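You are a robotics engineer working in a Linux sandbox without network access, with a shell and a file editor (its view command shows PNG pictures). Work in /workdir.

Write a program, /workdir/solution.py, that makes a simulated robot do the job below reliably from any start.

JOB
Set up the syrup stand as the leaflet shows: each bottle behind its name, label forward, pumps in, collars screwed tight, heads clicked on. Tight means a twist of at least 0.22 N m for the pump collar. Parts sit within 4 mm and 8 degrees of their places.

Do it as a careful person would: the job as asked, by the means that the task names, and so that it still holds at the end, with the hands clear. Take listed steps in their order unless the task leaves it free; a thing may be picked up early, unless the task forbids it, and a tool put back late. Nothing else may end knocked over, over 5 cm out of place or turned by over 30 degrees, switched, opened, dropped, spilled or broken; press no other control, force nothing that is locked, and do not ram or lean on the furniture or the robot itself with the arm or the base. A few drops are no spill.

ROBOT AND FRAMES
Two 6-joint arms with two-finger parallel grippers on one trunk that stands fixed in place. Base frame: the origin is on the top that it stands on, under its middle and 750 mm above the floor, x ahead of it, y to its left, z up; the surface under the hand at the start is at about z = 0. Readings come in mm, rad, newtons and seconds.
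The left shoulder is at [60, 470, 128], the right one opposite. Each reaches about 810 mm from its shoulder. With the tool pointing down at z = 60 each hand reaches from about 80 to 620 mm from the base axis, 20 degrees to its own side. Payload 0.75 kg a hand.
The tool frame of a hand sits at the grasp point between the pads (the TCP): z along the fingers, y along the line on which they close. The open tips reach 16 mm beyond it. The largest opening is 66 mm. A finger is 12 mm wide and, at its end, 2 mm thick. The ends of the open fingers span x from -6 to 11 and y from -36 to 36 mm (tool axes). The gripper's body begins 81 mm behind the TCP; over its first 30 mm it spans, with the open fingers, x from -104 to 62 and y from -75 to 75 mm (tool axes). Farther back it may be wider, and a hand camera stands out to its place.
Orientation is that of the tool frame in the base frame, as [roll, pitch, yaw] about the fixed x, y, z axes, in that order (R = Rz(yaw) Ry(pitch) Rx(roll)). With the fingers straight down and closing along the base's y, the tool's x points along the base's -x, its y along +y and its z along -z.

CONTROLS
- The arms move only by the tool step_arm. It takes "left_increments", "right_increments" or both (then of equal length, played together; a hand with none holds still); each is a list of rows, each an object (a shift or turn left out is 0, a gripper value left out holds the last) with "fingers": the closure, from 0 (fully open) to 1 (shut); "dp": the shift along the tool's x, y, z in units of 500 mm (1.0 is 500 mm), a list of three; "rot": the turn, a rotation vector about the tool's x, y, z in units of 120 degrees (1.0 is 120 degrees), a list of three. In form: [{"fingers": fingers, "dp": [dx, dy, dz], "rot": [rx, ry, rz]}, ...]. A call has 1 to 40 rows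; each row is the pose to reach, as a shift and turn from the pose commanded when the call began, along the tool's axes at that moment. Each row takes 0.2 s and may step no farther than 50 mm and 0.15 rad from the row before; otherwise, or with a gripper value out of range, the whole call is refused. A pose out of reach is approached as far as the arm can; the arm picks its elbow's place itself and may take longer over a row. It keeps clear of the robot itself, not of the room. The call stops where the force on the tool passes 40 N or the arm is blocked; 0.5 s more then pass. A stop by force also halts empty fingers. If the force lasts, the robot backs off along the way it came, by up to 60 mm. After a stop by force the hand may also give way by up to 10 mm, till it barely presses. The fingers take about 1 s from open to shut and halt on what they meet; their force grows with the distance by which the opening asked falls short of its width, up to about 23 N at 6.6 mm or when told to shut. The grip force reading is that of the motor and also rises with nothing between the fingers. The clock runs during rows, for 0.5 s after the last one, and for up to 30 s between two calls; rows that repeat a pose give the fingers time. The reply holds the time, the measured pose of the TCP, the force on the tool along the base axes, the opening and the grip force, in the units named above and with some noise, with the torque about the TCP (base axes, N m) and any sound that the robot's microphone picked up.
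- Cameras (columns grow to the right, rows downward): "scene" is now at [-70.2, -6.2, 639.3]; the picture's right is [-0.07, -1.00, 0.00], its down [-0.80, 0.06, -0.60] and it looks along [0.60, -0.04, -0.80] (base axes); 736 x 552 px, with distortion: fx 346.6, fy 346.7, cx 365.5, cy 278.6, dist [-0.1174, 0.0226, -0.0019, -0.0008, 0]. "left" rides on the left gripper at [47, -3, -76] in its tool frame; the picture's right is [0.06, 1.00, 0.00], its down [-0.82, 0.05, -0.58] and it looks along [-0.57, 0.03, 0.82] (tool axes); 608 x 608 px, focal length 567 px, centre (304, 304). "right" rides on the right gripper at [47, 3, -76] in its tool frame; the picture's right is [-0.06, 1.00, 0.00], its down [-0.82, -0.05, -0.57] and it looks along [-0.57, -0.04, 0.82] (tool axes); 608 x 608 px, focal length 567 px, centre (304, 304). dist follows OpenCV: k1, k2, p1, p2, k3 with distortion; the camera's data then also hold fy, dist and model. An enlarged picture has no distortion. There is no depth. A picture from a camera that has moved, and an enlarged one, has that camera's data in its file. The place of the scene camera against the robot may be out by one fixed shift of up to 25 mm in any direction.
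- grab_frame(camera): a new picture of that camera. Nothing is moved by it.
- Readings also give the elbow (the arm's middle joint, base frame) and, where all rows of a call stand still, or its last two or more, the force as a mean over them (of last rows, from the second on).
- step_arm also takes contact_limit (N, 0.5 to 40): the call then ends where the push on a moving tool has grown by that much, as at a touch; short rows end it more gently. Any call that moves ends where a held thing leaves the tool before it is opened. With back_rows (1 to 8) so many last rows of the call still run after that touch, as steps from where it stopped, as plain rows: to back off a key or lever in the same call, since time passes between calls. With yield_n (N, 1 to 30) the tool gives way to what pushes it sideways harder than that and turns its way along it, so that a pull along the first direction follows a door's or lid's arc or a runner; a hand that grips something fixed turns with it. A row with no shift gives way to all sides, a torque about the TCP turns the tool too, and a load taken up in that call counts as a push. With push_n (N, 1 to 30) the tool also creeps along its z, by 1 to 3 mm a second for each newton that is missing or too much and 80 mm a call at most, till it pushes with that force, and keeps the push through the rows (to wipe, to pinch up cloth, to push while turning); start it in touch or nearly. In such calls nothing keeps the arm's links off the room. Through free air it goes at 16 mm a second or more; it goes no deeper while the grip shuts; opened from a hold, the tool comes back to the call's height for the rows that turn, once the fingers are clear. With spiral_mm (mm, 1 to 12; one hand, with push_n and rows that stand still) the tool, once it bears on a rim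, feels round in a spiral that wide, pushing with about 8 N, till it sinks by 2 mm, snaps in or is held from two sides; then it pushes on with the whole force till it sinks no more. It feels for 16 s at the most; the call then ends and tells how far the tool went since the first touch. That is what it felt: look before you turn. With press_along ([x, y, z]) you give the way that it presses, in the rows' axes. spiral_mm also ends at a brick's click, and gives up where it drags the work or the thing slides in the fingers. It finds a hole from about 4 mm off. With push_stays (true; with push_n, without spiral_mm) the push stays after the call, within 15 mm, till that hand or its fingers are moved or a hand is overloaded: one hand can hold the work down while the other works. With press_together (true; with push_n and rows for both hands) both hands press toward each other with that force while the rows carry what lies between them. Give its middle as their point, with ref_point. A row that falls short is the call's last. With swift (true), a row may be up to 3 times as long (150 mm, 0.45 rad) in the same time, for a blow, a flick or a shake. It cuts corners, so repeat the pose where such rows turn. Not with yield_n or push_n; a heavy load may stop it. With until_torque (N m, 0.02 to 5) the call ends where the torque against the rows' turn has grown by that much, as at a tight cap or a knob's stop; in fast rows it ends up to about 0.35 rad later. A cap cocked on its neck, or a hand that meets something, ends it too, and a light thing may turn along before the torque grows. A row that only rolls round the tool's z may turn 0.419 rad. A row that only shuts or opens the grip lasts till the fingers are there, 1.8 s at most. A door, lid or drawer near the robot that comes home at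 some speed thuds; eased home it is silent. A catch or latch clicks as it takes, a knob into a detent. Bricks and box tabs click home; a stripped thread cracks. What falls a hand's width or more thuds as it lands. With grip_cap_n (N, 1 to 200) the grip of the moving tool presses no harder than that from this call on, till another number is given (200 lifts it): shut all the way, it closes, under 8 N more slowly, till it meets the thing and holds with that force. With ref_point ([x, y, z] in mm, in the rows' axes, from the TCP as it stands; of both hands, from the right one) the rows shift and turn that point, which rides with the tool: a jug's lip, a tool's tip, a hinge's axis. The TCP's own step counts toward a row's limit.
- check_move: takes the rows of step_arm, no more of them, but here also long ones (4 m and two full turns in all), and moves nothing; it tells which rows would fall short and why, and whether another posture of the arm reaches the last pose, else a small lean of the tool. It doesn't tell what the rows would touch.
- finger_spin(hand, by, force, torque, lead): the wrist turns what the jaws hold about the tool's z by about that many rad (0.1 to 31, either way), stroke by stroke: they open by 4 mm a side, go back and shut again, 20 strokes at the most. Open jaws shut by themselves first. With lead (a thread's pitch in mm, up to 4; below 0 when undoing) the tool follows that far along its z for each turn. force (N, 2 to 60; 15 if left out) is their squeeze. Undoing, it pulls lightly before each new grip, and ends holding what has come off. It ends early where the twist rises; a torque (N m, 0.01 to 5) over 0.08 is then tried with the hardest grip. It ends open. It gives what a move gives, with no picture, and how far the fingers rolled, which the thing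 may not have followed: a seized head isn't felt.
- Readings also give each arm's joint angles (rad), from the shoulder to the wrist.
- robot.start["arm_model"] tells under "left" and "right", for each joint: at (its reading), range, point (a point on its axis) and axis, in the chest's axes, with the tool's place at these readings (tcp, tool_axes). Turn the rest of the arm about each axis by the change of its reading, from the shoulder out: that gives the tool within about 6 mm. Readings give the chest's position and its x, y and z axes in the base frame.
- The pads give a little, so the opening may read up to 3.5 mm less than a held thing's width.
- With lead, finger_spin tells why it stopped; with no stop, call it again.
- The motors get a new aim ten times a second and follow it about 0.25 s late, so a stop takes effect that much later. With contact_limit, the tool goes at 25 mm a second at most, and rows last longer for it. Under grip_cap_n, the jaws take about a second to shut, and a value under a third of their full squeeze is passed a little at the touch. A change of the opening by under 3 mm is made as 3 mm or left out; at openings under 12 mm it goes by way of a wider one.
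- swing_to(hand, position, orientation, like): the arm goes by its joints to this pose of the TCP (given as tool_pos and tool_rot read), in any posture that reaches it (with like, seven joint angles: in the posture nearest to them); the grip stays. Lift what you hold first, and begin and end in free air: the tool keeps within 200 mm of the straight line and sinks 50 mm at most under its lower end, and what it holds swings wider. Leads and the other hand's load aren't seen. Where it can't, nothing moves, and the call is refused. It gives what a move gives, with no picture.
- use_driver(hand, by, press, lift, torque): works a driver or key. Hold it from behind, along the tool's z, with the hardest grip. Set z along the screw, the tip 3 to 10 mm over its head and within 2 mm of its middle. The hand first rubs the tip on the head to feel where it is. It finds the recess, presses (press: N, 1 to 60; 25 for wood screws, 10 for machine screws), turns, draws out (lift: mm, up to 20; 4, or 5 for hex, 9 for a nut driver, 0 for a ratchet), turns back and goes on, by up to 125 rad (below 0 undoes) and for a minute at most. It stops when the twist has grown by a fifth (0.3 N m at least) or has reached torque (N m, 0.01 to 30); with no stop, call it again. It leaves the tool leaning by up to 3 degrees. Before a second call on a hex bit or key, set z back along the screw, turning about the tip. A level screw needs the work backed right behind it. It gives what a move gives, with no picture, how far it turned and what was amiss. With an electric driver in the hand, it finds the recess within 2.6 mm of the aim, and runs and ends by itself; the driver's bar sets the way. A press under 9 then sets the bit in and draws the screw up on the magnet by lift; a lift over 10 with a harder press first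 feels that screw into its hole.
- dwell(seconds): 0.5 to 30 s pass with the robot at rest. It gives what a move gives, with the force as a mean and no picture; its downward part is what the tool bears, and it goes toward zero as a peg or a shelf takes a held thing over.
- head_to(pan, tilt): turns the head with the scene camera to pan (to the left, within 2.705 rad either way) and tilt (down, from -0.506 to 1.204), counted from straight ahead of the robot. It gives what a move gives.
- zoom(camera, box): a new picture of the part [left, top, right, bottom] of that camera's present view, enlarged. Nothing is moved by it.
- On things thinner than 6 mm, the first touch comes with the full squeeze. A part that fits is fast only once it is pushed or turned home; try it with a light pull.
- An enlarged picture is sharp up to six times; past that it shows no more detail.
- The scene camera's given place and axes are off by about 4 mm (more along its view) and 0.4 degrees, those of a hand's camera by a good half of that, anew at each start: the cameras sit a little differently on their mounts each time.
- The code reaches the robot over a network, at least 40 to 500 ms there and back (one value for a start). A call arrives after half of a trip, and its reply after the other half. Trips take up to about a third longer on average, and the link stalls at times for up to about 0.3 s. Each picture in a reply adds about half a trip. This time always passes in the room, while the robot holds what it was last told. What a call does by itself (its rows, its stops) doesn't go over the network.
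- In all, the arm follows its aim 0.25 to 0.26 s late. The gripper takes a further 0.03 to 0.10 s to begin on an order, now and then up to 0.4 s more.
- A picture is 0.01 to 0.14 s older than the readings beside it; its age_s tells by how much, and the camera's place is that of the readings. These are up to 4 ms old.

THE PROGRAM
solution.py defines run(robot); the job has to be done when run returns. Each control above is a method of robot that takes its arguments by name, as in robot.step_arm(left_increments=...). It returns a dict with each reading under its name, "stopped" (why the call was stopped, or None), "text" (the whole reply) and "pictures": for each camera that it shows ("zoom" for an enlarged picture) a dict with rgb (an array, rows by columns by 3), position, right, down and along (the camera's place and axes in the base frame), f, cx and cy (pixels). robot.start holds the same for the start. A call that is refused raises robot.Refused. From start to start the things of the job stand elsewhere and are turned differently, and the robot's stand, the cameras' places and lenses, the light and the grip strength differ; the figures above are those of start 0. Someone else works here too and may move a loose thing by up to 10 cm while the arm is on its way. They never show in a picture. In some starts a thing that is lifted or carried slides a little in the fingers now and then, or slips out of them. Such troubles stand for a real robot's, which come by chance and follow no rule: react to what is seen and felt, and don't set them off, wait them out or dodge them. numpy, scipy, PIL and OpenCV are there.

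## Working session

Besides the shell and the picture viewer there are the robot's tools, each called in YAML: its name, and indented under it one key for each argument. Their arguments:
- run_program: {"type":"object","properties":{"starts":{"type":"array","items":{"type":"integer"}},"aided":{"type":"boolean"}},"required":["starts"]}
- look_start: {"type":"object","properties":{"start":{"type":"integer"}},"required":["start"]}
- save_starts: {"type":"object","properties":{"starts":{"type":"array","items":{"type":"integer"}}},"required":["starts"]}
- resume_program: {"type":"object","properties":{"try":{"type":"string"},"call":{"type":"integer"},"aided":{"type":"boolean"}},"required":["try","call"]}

Start 0 reads:
clock: 0.0
left_tool_pos: [396.8, 470.8, 275.1]
left_tool_rot: [-3.142, -0.012, 3.14]
left_ft_force: [-0.1, -1.0, -0.9]
left_moment: [-0.03, -0.04, -0.02]
left_opening: 66.0
left_gripper_force: 0.1
left_joint angles: [-0.002, -0.058, 0.0, 1.482, 0.0, 1.731, -0.003]
left_elbow: [101.9, 469.9, 431.0]
right_tool_pos: [339.8, -406.6, 279.7]
right_tool_rot: [-3.136, -0.01, -3.141]
right_ft_force: [0.2, 0.6, 0.1]
right_moment: [-0.01, 0.02, 0.01]
right_opening: 66.0
right_gripper_force: 0.1
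right_joint angles: [0.225, -0.22, 0.0, 1.637, -0.003, 1.737, 0.225]
right_elbow: [53.0, -472.1, 433.9]
chest position: [-0.1, -0.1, 127.9]
chest axes: [[1.0, -0.0002, 0.0], [0.0002, 1.0, 0.0], [0.0, 0.0, 1.0]]
head pan, tilt: [-0.068, 0.925]
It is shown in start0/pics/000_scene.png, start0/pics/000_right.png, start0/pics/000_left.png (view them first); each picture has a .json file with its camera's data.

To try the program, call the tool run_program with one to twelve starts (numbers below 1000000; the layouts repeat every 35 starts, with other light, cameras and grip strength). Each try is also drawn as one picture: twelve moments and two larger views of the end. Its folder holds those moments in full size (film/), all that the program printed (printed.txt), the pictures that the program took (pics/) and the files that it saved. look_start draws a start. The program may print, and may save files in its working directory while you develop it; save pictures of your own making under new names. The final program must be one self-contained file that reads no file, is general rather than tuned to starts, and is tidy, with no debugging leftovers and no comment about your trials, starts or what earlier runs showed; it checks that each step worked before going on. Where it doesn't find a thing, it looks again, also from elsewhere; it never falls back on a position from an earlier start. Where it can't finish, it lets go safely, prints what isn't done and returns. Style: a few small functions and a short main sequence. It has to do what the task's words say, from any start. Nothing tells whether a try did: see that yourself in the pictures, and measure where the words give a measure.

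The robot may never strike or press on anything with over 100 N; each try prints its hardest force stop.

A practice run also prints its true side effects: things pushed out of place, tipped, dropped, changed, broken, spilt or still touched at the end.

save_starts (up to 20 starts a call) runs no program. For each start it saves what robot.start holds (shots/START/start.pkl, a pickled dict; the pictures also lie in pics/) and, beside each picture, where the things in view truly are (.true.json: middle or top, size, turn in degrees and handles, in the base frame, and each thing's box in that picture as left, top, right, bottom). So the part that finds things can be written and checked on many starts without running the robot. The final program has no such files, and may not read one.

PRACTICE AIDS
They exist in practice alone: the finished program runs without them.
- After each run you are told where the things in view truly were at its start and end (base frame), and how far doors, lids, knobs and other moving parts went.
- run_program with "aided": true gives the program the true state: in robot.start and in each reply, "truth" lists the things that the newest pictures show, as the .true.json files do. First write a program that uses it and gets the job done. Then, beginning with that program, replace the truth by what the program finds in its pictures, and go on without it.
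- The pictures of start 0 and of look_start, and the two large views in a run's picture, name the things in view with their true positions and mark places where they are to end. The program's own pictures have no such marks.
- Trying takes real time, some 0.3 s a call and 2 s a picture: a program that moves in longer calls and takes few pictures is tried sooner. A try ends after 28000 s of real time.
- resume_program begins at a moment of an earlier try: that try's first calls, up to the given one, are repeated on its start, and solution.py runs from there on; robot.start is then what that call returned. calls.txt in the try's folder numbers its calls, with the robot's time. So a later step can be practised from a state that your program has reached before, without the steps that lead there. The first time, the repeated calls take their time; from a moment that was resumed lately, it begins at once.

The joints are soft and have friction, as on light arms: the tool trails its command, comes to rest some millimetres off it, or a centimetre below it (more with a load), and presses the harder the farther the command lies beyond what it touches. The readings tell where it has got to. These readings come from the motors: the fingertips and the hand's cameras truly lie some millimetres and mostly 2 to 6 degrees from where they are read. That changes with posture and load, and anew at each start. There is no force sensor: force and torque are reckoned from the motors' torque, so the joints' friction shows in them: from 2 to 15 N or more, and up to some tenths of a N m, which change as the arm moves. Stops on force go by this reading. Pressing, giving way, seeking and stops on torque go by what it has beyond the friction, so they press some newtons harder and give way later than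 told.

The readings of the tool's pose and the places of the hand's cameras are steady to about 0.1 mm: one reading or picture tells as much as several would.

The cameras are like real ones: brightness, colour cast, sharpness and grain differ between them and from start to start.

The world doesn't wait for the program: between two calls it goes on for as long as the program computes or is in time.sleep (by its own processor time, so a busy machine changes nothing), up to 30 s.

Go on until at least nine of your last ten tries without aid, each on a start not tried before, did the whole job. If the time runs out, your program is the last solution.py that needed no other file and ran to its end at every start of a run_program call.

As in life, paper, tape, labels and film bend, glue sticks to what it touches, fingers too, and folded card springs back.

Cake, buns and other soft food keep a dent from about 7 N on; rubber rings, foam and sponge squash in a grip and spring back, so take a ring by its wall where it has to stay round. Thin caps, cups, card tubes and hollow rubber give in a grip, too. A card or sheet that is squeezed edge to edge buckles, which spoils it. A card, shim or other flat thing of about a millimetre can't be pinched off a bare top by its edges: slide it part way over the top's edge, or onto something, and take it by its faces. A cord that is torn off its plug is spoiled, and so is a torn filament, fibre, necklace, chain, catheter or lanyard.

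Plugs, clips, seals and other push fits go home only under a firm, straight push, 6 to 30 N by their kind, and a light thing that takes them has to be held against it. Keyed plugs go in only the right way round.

```bash
cd /workdir; ls -laR . | head -50; cat start0/pics/*.json; nproc; free -g; python3 -V; pip list 2>/dev/null
```

```text
.:
total 16
drwxr-xr-x  4 agent agent 4096 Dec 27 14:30 .
drwxr-xr-x 22 root  root  4096 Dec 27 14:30 ..
drwxr-xr-x  2 agent agent 4096 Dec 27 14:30 pics
drwxr-xr-x  3 agent agent 4096 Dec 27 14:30 start0

./pics:
total 8
drwxr-xr-x 2 agent agent 4096 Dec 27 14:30 .
drwxr-xr-x 4 agent agent 4096 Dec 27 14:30 ..

./start0:
total 12
drwxr-xr-x 3 agent agent 4096 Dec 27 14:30 .
drwxr-xr-x 4 agent agent 4096 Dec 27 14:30 ..
drwxr-xr-x 2 agent agent 4096 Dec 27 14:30 pics

./start0/pics:
total 1344
drwxr-xr-x 2 agent agent   4096 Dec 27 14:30 .
drwxr-xr-x 3 agent agent   4096 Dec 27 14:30 ..
-rw-r--r-- 1 agent agent    195 Jan  1  1970 000_left.json
-rw-r--r-- 1 agent agent 394914 Jan  1  1970 000_left.png
-rw-r--r-- 1 agent agent    196 Jan  1  1970 000_right.json
-rw-r--r-- 1 agent agent 370395 Jan  1  1970 000_right.png
-rw-r--r-- 1 agent agent    273 Jan  1  1970 000_scene.json
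-rw-r--r-- 1 agent agent 584420 Jan  1  1970 000_scene.png
{"position": [350.7, 467.0, 351.3], "right": [-0.0591, 0.9983, 0.0023], "down": [0.8238, 0.0475, 0.5648], "along": [0.5637, 0.0353, -0.8252], "f": 567.2, "cx": 304.0, "cy": 304.0, "age_s": 0.116}{"position": [293.5, -403.9, 355.8], "right": [0.06, 0.9981, -0.0048], "down": [0.8234, -0.0468, 0.5656], "along": [0.5643, -0.0379, -0.8247], "f": 567.2, "cx": 304.0, "cy": 304.0, "age_s": 0.094}{"position": [-70.2, -6.2, 639.3], "right": [-0.069, -0.9976, 0.0], "down": [-0.7962, 0.0551, -0.6025], "along": [0.601, -0.0416, -0.7981], "f": 346.6, "cx": 365.5, "cy": 278.6, "fy": 346.7, "dist": [-0.1174, 0.0226, -0.0019, -0.0008, 0], "model": "radial", "age_s": 0.085}2
               total        used        free      shared  buff/cache   available
Mem:               3           0           3           0           0           3
Swap:              0           0           0
Python 3.13.15
```

View /workdir/start0/pics/000_scene.png

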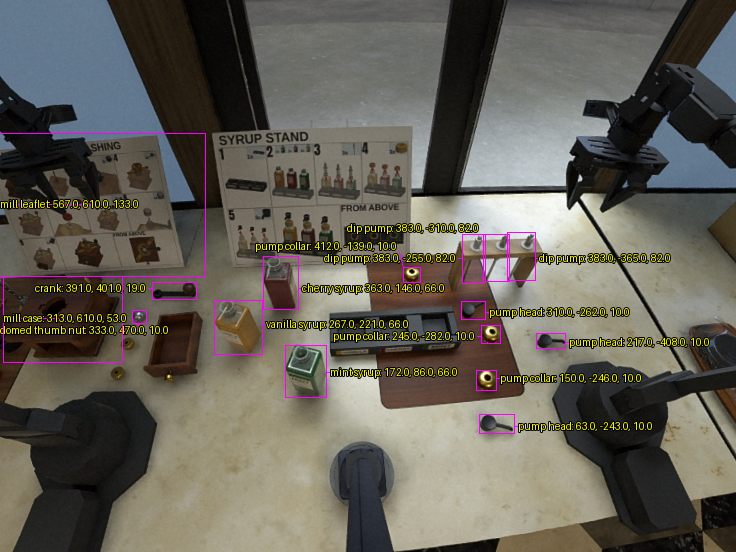

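View /workdir/start0/pics/000_right.png

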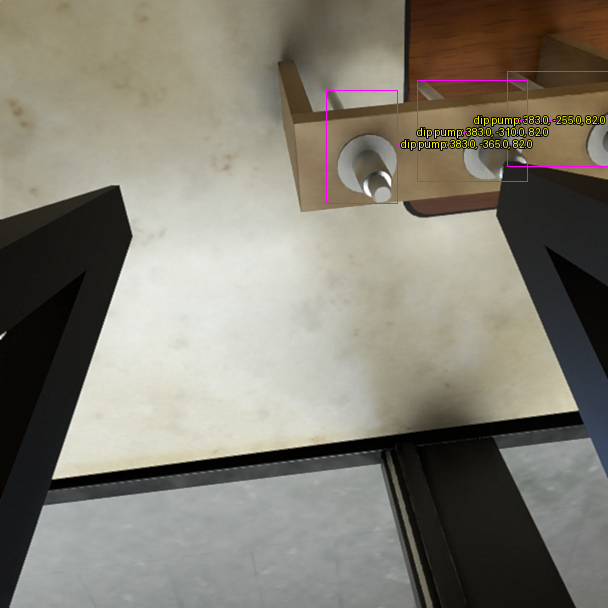

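View /workdir/start0/pics/000_left.png

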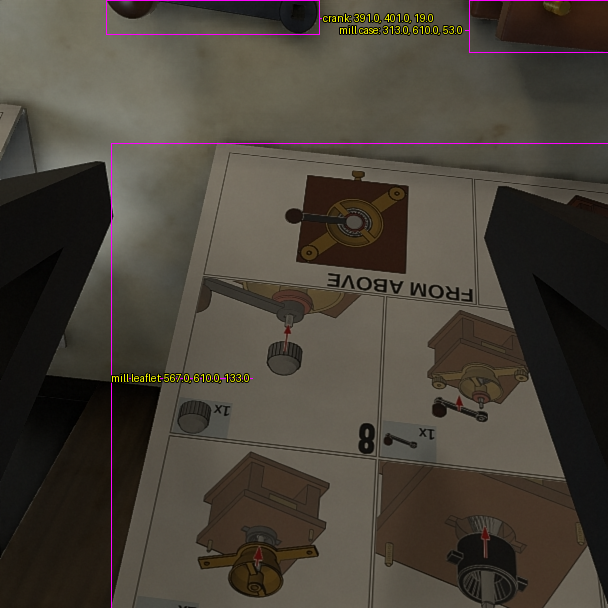

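save_starts:
  starts: [0,1,2,3,4,5,6,7,8,9,10,11,12,13,14,15,16,17,18,19]

```text
shots/0: start.pkl, pics/000_scene.true.json, pics/000_right.true.json, pics/000_left.true.json
shots/1: start.pkl, pics/000_scene.true.json, pics/000_right.true.json, pics/000_left.true.json
shots/2: start.pkl, pics/000_scene.true.json, pics/000_right.true.json, pics/000_left.true.json
shots/3: start.pkl, pics/000_scene.true.json, pics/000_right.true.json, pics/000_left.true.json
shots/4: start.pkl, pics/000_scene.true.json, pics/000_right.true.json, pics/000_left.true.json
shots/5: start.pkl, pics/000_scene.true.json, pics/000_right.true.json, pics/000_left.true.json
shots/6: start.pkl, pics/000_scene.true.json, pics/000_right.true.json, pics/000_left.true.json
shots/7: start.pkl, pics/000_scene.true.json, pics/000_right.true.json, pics/000_left.true.json
shots/8: start.pkl, pics/000_scene.true.json, pics/000_right.true.json, pics/000_left.true.json
shots/9: start.pkl, pics/000_scene.true.json, pics/000_right.true.json, pics/000_left.true.json
shots/10: start.pkl, pics/000_scene.true.json, pics/000_right.true.json, pics/000_left.true.json
shots/11: start.pkl, pics/000_scene.true.json, pics/000_right.true.json, pics/000_left.true.json
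shots/12: start.pkl, pics/000_scene.true.json, pics/000_right.true.json, pics/000_left.true.json
shots/13: start.pkl, pics/000_scene.true.json, pics/000_right.true.json, pics/000_left.true.json
shots/14: start.pkl, pics/000_scene.true.json, pics/000_right.true.json, pics/000_left.true.json
shots/15: start.pkl, pics/000_scene.true.json, pics/000_right.true.json, pics/000_left.true.json
shots/16: start.pkl, pics/000_scene.true.json, pics/000_right.true.json, pics/000_left.true.json
shots/17: start.pkl, pics/000_scene.true.json, pics/000_right.true.json, pics/000_left.true.json
shots/18: start.pkl, pics/000_scene.true.json, pics/000_right.true.json, pics/000_left.true.json
shots/19: start.pkl, pics/000_scene.true.json, pics/000_right.true.json, pics/000_left.true.json
```

look_start:
  start: 1

```text
clock: 0.0
left_tool_pos: [300.3, 470.5, 324.8]
left_tool_rot: [-3.14, -0.012, 3.14]
left_ft_force: [0.0, -0.1, -0.6]
left_moment: [-0.02, -0.03, 0.02]
left_opening: 66.0
left_gripper_force: 0.1
left_joint angles: [-0.003, -0.333, 0.0, 1.588, 0.002, 1.901, -0.005]
left_elbow: [18.0, 469.9, 430.9]
right_tool_pos: [288.6, -351.4, 357.5]
right_tool_rot: [-3.14, -0.011, -3.14]
right_ft_force: [0.6, -0.5, -0.4]
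right_moment: [-0.02, 0.02, -0.01]
right_opening: 66.0
right_gripper_force: 0.0
right_joint angles: [0.476, -0.239, 0.0, 1.386, 0.003, 2.007, 0.475]
right_elbow: [48.1, -476.0, 433.9]
chest position: [-0.0, -0.2, 128.0]
chest axes: [[1.0, -0.0002, 0.0], [0.0002, 1.0, 0.0], [0.0, 0.0, 1.0]]
head pan, tilt: [-0.136, 0.93]
pictures: runs/002_start1/pics/000_scene.png, runs/002_start1/pics/000_right.png, runs/002_start1/pics/000_left.png
```

```bash
cd /workdir; cat shots/0/pics/000_scene.true.json | python3 -c "
import json,sys
d=json.load(sys.stdin)
print(type(d))
for t in (d if isinstance(d,list) else d.items()): print(t)
"; python3 -c "
import pickle
s=pickle.load(open('shots/0/start.pkl','rb'))
for k,v in s.items():
    if k=='pictures':
        for c,p in v.items(): print(c,{kk:(vv if kk!='rgb' else vv.shape) for kk,vv in p.items()})
    else: print(k,v)
"; python3 -c "
import numpy, scipy, cv2, PIL; print(numpy.__version__, scipy.__version__, cv2.__version__, PIL.__version__)"; python3 -c "import matplotlib; print(matplotlib.__version__)"; python3 -c "import torch"; python3 -c "import sklearn"; python3 -c "import numba"; which gcc g++ clang; fc-list | head
```

```text
<class 'dict'>
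('time_s', 0.0)
('things', [{'name': 'vanilla syrup', 'centre': [267.0, 221.0, 66.0], 'size': [50.0, 50.0, 132.0], 'yaw': -110.0, 'tilt': 0, 'foot_top_z': [0.0, 132.0], 'box': [214, 300, 262, 354]}, {'name': 'dip pump', 'centre': [383.0, -255.0, 82.0], 'size': [26.0, 26.0, 152.0], 'yaw': -90.0, 'tilt': 0, 'foot_top_z': [6.0, 158.0], 'box': [462, 234, 483, 283]}, {'name': 'cherry syrup', 'centre': [363.0, 146.0, 66.0], 'size': [50.0, 50.0, 132.0], 'yaw': -3.0, 'tilt': 0, 'foot_top_z': [0.0, 132.0], 'box': [263, 256, 298, 309]}, {'name': 'dip pump', 'centre': [383.0, -310.0, 82.0], 'size': [26.0, 26.0, 152.0], 'yaw': -90.0, 'tilt': 0, 'foot_top_z': [6.0, 158.0], 'box': [485, 234, 509, 281]}, {'name': 'mint syrup', 'centre': [172.0, 86.0, 66.0], 'size': [50.0, 50.0, 132.0], 'yaw': -109.0, 'tilt': 0, 'foot_top_z': [0.0, 132.0], 'box': [285, 345, 326, 397]}, {'name': 'dip pump', 'centre': [383.0, -365.0, 82.0], 'size': [26.0, 26.0, 152.0], 'yaw': -90.0, 'tilt': 0, 'foot_top_z': [6.0, 158.0], 'box': [507, 232, 535, 280]}, {'name': 'pump collar', 'centre': [150.0, -246.0, 10.0], 'size': [34.0, 34.0, 19.0], 'yaw': -127.0, 'tilt': 0, 'foot_top_z': [0.0, 19.0], 'box': [476, 370, 496, 390]}, {'name': 'pump head', 'centre': [63.0, -243.0, 10.0], 'size': [26.0, 59.0, 20.0], 'yaw': -19.0, 'tilt': 0, 'foot_top_z': [0.0, 20.0], 'box': [479, 414, 514, 433]}, {'name': 'pump collar', 'centre': [245.0, -282.0, 10.0], 'size': [34.0, 34.0, 19.0], 'yaw': -80.0, 'tilt': 0, 'foot_top_z': [0.0, 19.0], 'box': [481, 325, 500, 343]}, {'name': 'pump head', 'centre': [310.0, -262.0, 10.0], 'size': [26.0, 59.0, 20.0], 'yaw': 27.0, 'tilt': 0, 'foot_top_z': [0.0, 20.0], 'box': [461, 301, 485, 319]}, {'name': 'pump collar', 'centre': [412.0, -139.0, 10.0], 'size': [34.0, 34.0, 19.0], 'yaw': -57.0, 'tilt':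 0, 'foot_top_z': [0.0, 19.0], 'box': [403, 267, 420, 282]}, {'name': 'pump head', 'centre': [217.0, -408.0, 10.0], 'size': [26.0, 59.0, 20.0], 'yaw': -7.0, 'tilt': 0, 'foot_top_z': [0.0, 20.0], 'box': [536, 333, 565, 348]}, {'name': 'crank', 'centre': [391.0, 401.0, 19.0], 'size': [108.0, 26.0, 38.0], 'yaw': -93.0, 'tilt': 0, 'foot_top_z': [0.0, 38.0], 'box': [152, 282, 196, 299]}, {'name': 'domed thumb nut', 'centre': [333.0, 470.0, 10.0], 'size': [25.0, 25.0, 20.0], 'yaw': -90.0, 'tilt': 0, 'foot_top_z': [0.0, 20.0], 'box': [132, 310, 146, 323]}, {'name': 'mill case', 'centre': [313.0, 610.0, 53.0], 'size': [148.0, 148.0, 105.0], 'yaw': -90.0, 'tilt': 0, 'foot_top_z': [0.0, 105.0], 'box': [3, 276, 122, 362]}, {'name': 'mill leaflet', 'centre': [567.0, 610.0, 133.0], 'size': [420.0, 193.0, 265.0], 'yaw': -90.0, 'tilt': 0, 'foot_top_z': [0.0, 265.0], 'box': [-22, 133, 205, 276]}])
stopped None
text clock: 0.0
left_tool_pos: [396.8, 470.8, 275.1]
left_tool_rot: [-3.142, -0.012, 3.14]
left_ft_force: [-0.1, -1.0, -0.9]
left_moment: [-0.03, -0.04, -0.02]
left_opening: 66.0
left_gripper_force: 0.1
left_joint angles: [-0.002, -0.058, 0.0, 1.482, 0.0, 1.731, -0.003]
left_elbow: [101.9, 469.9, 431.0]
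right_tool_pos: [339.8, -406.6, 279.7]
right_tool_rot: [-3.136, -0.01, -3.141]
right_ft_force: [0.2, 0.6, 0.1]
right_moment: [-0.01, 0.02, 0.01]
right_opening: 66.0
right_gripper_force: 0.1
right_joint angles: [0.225, -0.22, 0.0, 1.637, -0.003, 1.737, 0.225]
right_elbow: [53.0, -472.1, 433.9]
chest position: [-0.1, -0.1, 127.9]
chest axes: [[1.0, -0.0002, 0.0], [0.0002, 1.0, 0.0], [0.0, 0.0, 1.0]]
head pan, tilt: [-0.068, 0.925]
clock 0.0
left_tool_pos [396.8, 470.8, 275.1]
left_tool_rot [-3.142, -0.012, 3.14]
left_ft_force [-0.1, -1.0, -0.9]
left_moment [-0.03, -0.04, -0.02]
left_opening 66.0
left_gripper_force 0.1
left_joint angles [-0.002, -0.058, 0.0, 1.482, 0.0, 1.731, -0.003]
left_elbow [101.9, 469.9, 431.0]
right_tool_pos [339.8, -406.6, 279.7]
right_tool_rot [-3.136, -0.01, -3.141]
right_ft_force [0.2, 0.6, 0.1]
right_moment [-0.01, 0.02, 0.01]
right_opening 66.0
right_gripper_force 0.1
right_joint angles [0.225, -0.22, 0.0, 1.637, -0.003, 1.737, 0.225]
right_elbow [53.0, -472.1, 433.9]
chest position [-0.1, -0.1, 127.9]
chest axes [[1.0, -0.0002, 0.0], [0.0002, 1.0, 0.0], [0.0, 0.0, 1.0]]
head pan, tilt [-0.068, 0.925]
scene {'position': array([-70.2,  -6.2, 639.3]), 'right': array([-0.069 , -0.9976,  0.    ]), 'down': array([-0.7962,  0.0551, -0.6025]), 'along': array([ 0.601 , -0.0416, -0.7981]), 'f': 346.6, 'cx': 365.5, 'cy': 278.6, 'fy': 346.7, 'dist': array([-0.1174,  0.0226, -0.0019, -0.0008,  0.    ]), 'model': 'radial', 'age_s': 0.085, 'rgb': (552, 736, 3)}
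right {'position': array([ 293.5, -403.9,  355.8]), 'right': array([ 0.06  ,  0.9981, -0.0048]), 'down': array([ 0.8234, -0.0468,  0.5656]), 'along': array([ 0.5643, -0.0379, -0.8247]), 'f': 567.2, 'cx': 304.0, 'cy': 304.0, 'age_s': 0.094, 'rgb': (608, 608, 3)}
left {'position': array([350.7, 467. , 351.3]), 'right': array([-0.0591,  0.9983,  0.0023]), 'down': array([0.8238, 0.0475, 0.5648]), 'along': array([ 0.5637,  0.0353, -0.8252]), 'f': 567.2, 'cx': 304.0, 'cy': 304.0, 'age_s': 0.116, 'rgb': (608, 608, 3)}
arm_model {'left': {'at': [-0.00227, -0.0569, 0.0, 1.48091, 0.00017, 1.73049, -0.00401], 'range': [[-3.05433, 3.05433], [-1.81514, 1.22173], [0.0, 0.0], [0.03491, 3.10669], [-3.05433, 3.05433], [-1.8326, 2.19911], [-3.05433, 3.05433]], 'point': [[60.0, 470.0, -48.0], [60.0, 470.0, 0.0], [60.0, 470.0, 0.0], [102.4, 470.1, 302.9], [300.2, 470.6, 332.2], [399.2, 470.8, 346.8], [397.8, 470.8, 242.1]], 'axis': [[0.0, 0.0, -1.0], [-0.0023, 1.0, 0.0], [0.0, 0.0, 0.0], [-0.0023, 1.0, 0.0], [-0.9892, -0.0023, -0.1463], [-0.0023, 1.0, -0.0002], [0.013, 0.0002, 0.9999]], 'slides': [False, False, False, False, False, False, False], 'tcp': [396.6, 470.7, 147.1], 'tool_axes': [[-0.9999, 0.001, 0.0122], [0.001, 1.0, -0.0002], [-0.0122, -0.0002, -0.9999]]}, 'right': {'at': [0.22515, -0.21921, 0.0, 1.63782, -0.00332, 1.73625, 0.22445], 'range': [[-3.05433, 3.05433], [-1.81514, 1.22173], [0.0, 0.0], [0.03491, 3.10669], [-3.05433, 3.05433], [-1.8326, 2.19911], [-3.05433, 3.05433]], 'point': [[60.0, -470.0, -48.0], [60.0, -470.0, 0.0], [60.0, -470.0, 0.0], [53.1, -471.6, 305.8], [245.8, -427.4, 336.1], [342.1, -405.4, 351.3], [340.8, -406.0, 246.6]], 'axis': [[0.0, 0.0, 1.0], [-0.2233, 0.9747, 0.0], [0.0, 0.0, 0.0], [-0.2233, 0.9747, 0.0], [0.9635, 0.2207, 0.1516], [-0.2228, 0.9749,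 -0.0032], [-0.0121, -0.0061, -0.9999]], 'slides': [False, False, False, False, False, False, False], 'tcp': [339.8, -406.6, 151.6], 'tool_axes': [[-0.9999, 0.0005, 0.0113], [0.0005, 1.0, -0.0061], [-0.0113, -0.0061, -0.9999]]}}
2.3.5 1.16.1 4.12.0 12.3.0Traceback (most recent call last):
  File "<string>", line 1, in <module>
    import matplotlib; print(matplotlib.__version__)
    ^^^^^^^^^^^^^^^^^
ModuleNotFoundError: No module named 'matplotlib'
Traceback (most recent call last):
  File "<string>", line 1, in <module>
    import torch
ModuleNotFoundError: No module named 'torch'
Traceback (most recent call last):
  File "<string>", line 1, in <module>
    import sklearn
ModuleNotFoundError: No module named 'sklearn'
Traceback (most recent call last):
  File "<string>", line 1, in <module>
    import numba
ModuleNotFoundError: No module named 'numba'
which: no gcc in (/usr/local/sbin:/usr/local/bin:/usr/sbin:/usr/bin:/sbin:/bin)
which: no g++ in (/usr/local/sbin:/usr/local/bin:/usr/sbin:/usr/bin:/sbin:/bin)
which: no clang in (/usr/local/sbin:/usr/local/bin:/usr/sbin:/usr/bin:/sbin:/bin)
bash: fc-list: command not found
```

save_starts:
  starts: [20,21,22,23,24,25,26,27,28,29,30,31,32,33,34]

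```text
shots/20: start.pkl, pics/000_scene.true.json, pics/000_right.true.json, pics/000_left.true.json
shots/21: start.pkl, pics/000_scene.true.json, pics/000_right.true.json, pics/000_left.true.json
shots/22: start.pkl, pics/000_scene.true.json, pics/000_right.true.json, pics/000_left.true.json
shots/23: start.pkl, pics/000_scene.true.json, pics/000_right.true.json, pics/000_left.true.json
shots/24: start.pkl, pics/000_scene.true.json, pics/000_right.true.json, pics/000_left.true.json
shots/25: start.pkl, pics/000_scene.true.json, pics/000_right.true.json, pics/000_left.true.json
shots/26: start.pkl, pics/000_scene.true.json, pics/000_right.true.json, pics/000_left.true.json
shots/27: start.pkl, pics/000_scene.true.json, pics/000_right.true.json, pics/000_left.true.json
shots/28: start.pkl, pics/000_scene.true.json, pics/000_right.true.json, pics/000_left.true.json
shots/29: start.pkl, pics/000_scene.true.json, pics/000_right.true.json, pics/000_left.true.json
shots/30: start.pkl, pics/000_scene.true.json, pics/000_right.true.json, pics/000_left.true.json
shots/31: start.pkl, pics/000_scene.true.json, pics/000_right.true.json, pics/000_left.true.json
shots/32: start.pkl, pics/000_scene.true.json, pics/000_right.true.json, pics/000_left.true.json
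shots/33: start.pkl, pics/000_scene.true.json, pics/000_right.true.json, pics/000_left.true.json
shots/34: start.pkl, pics/000_scene.true.json, pics/000_right.true.json, pics/000_left.true.json
```

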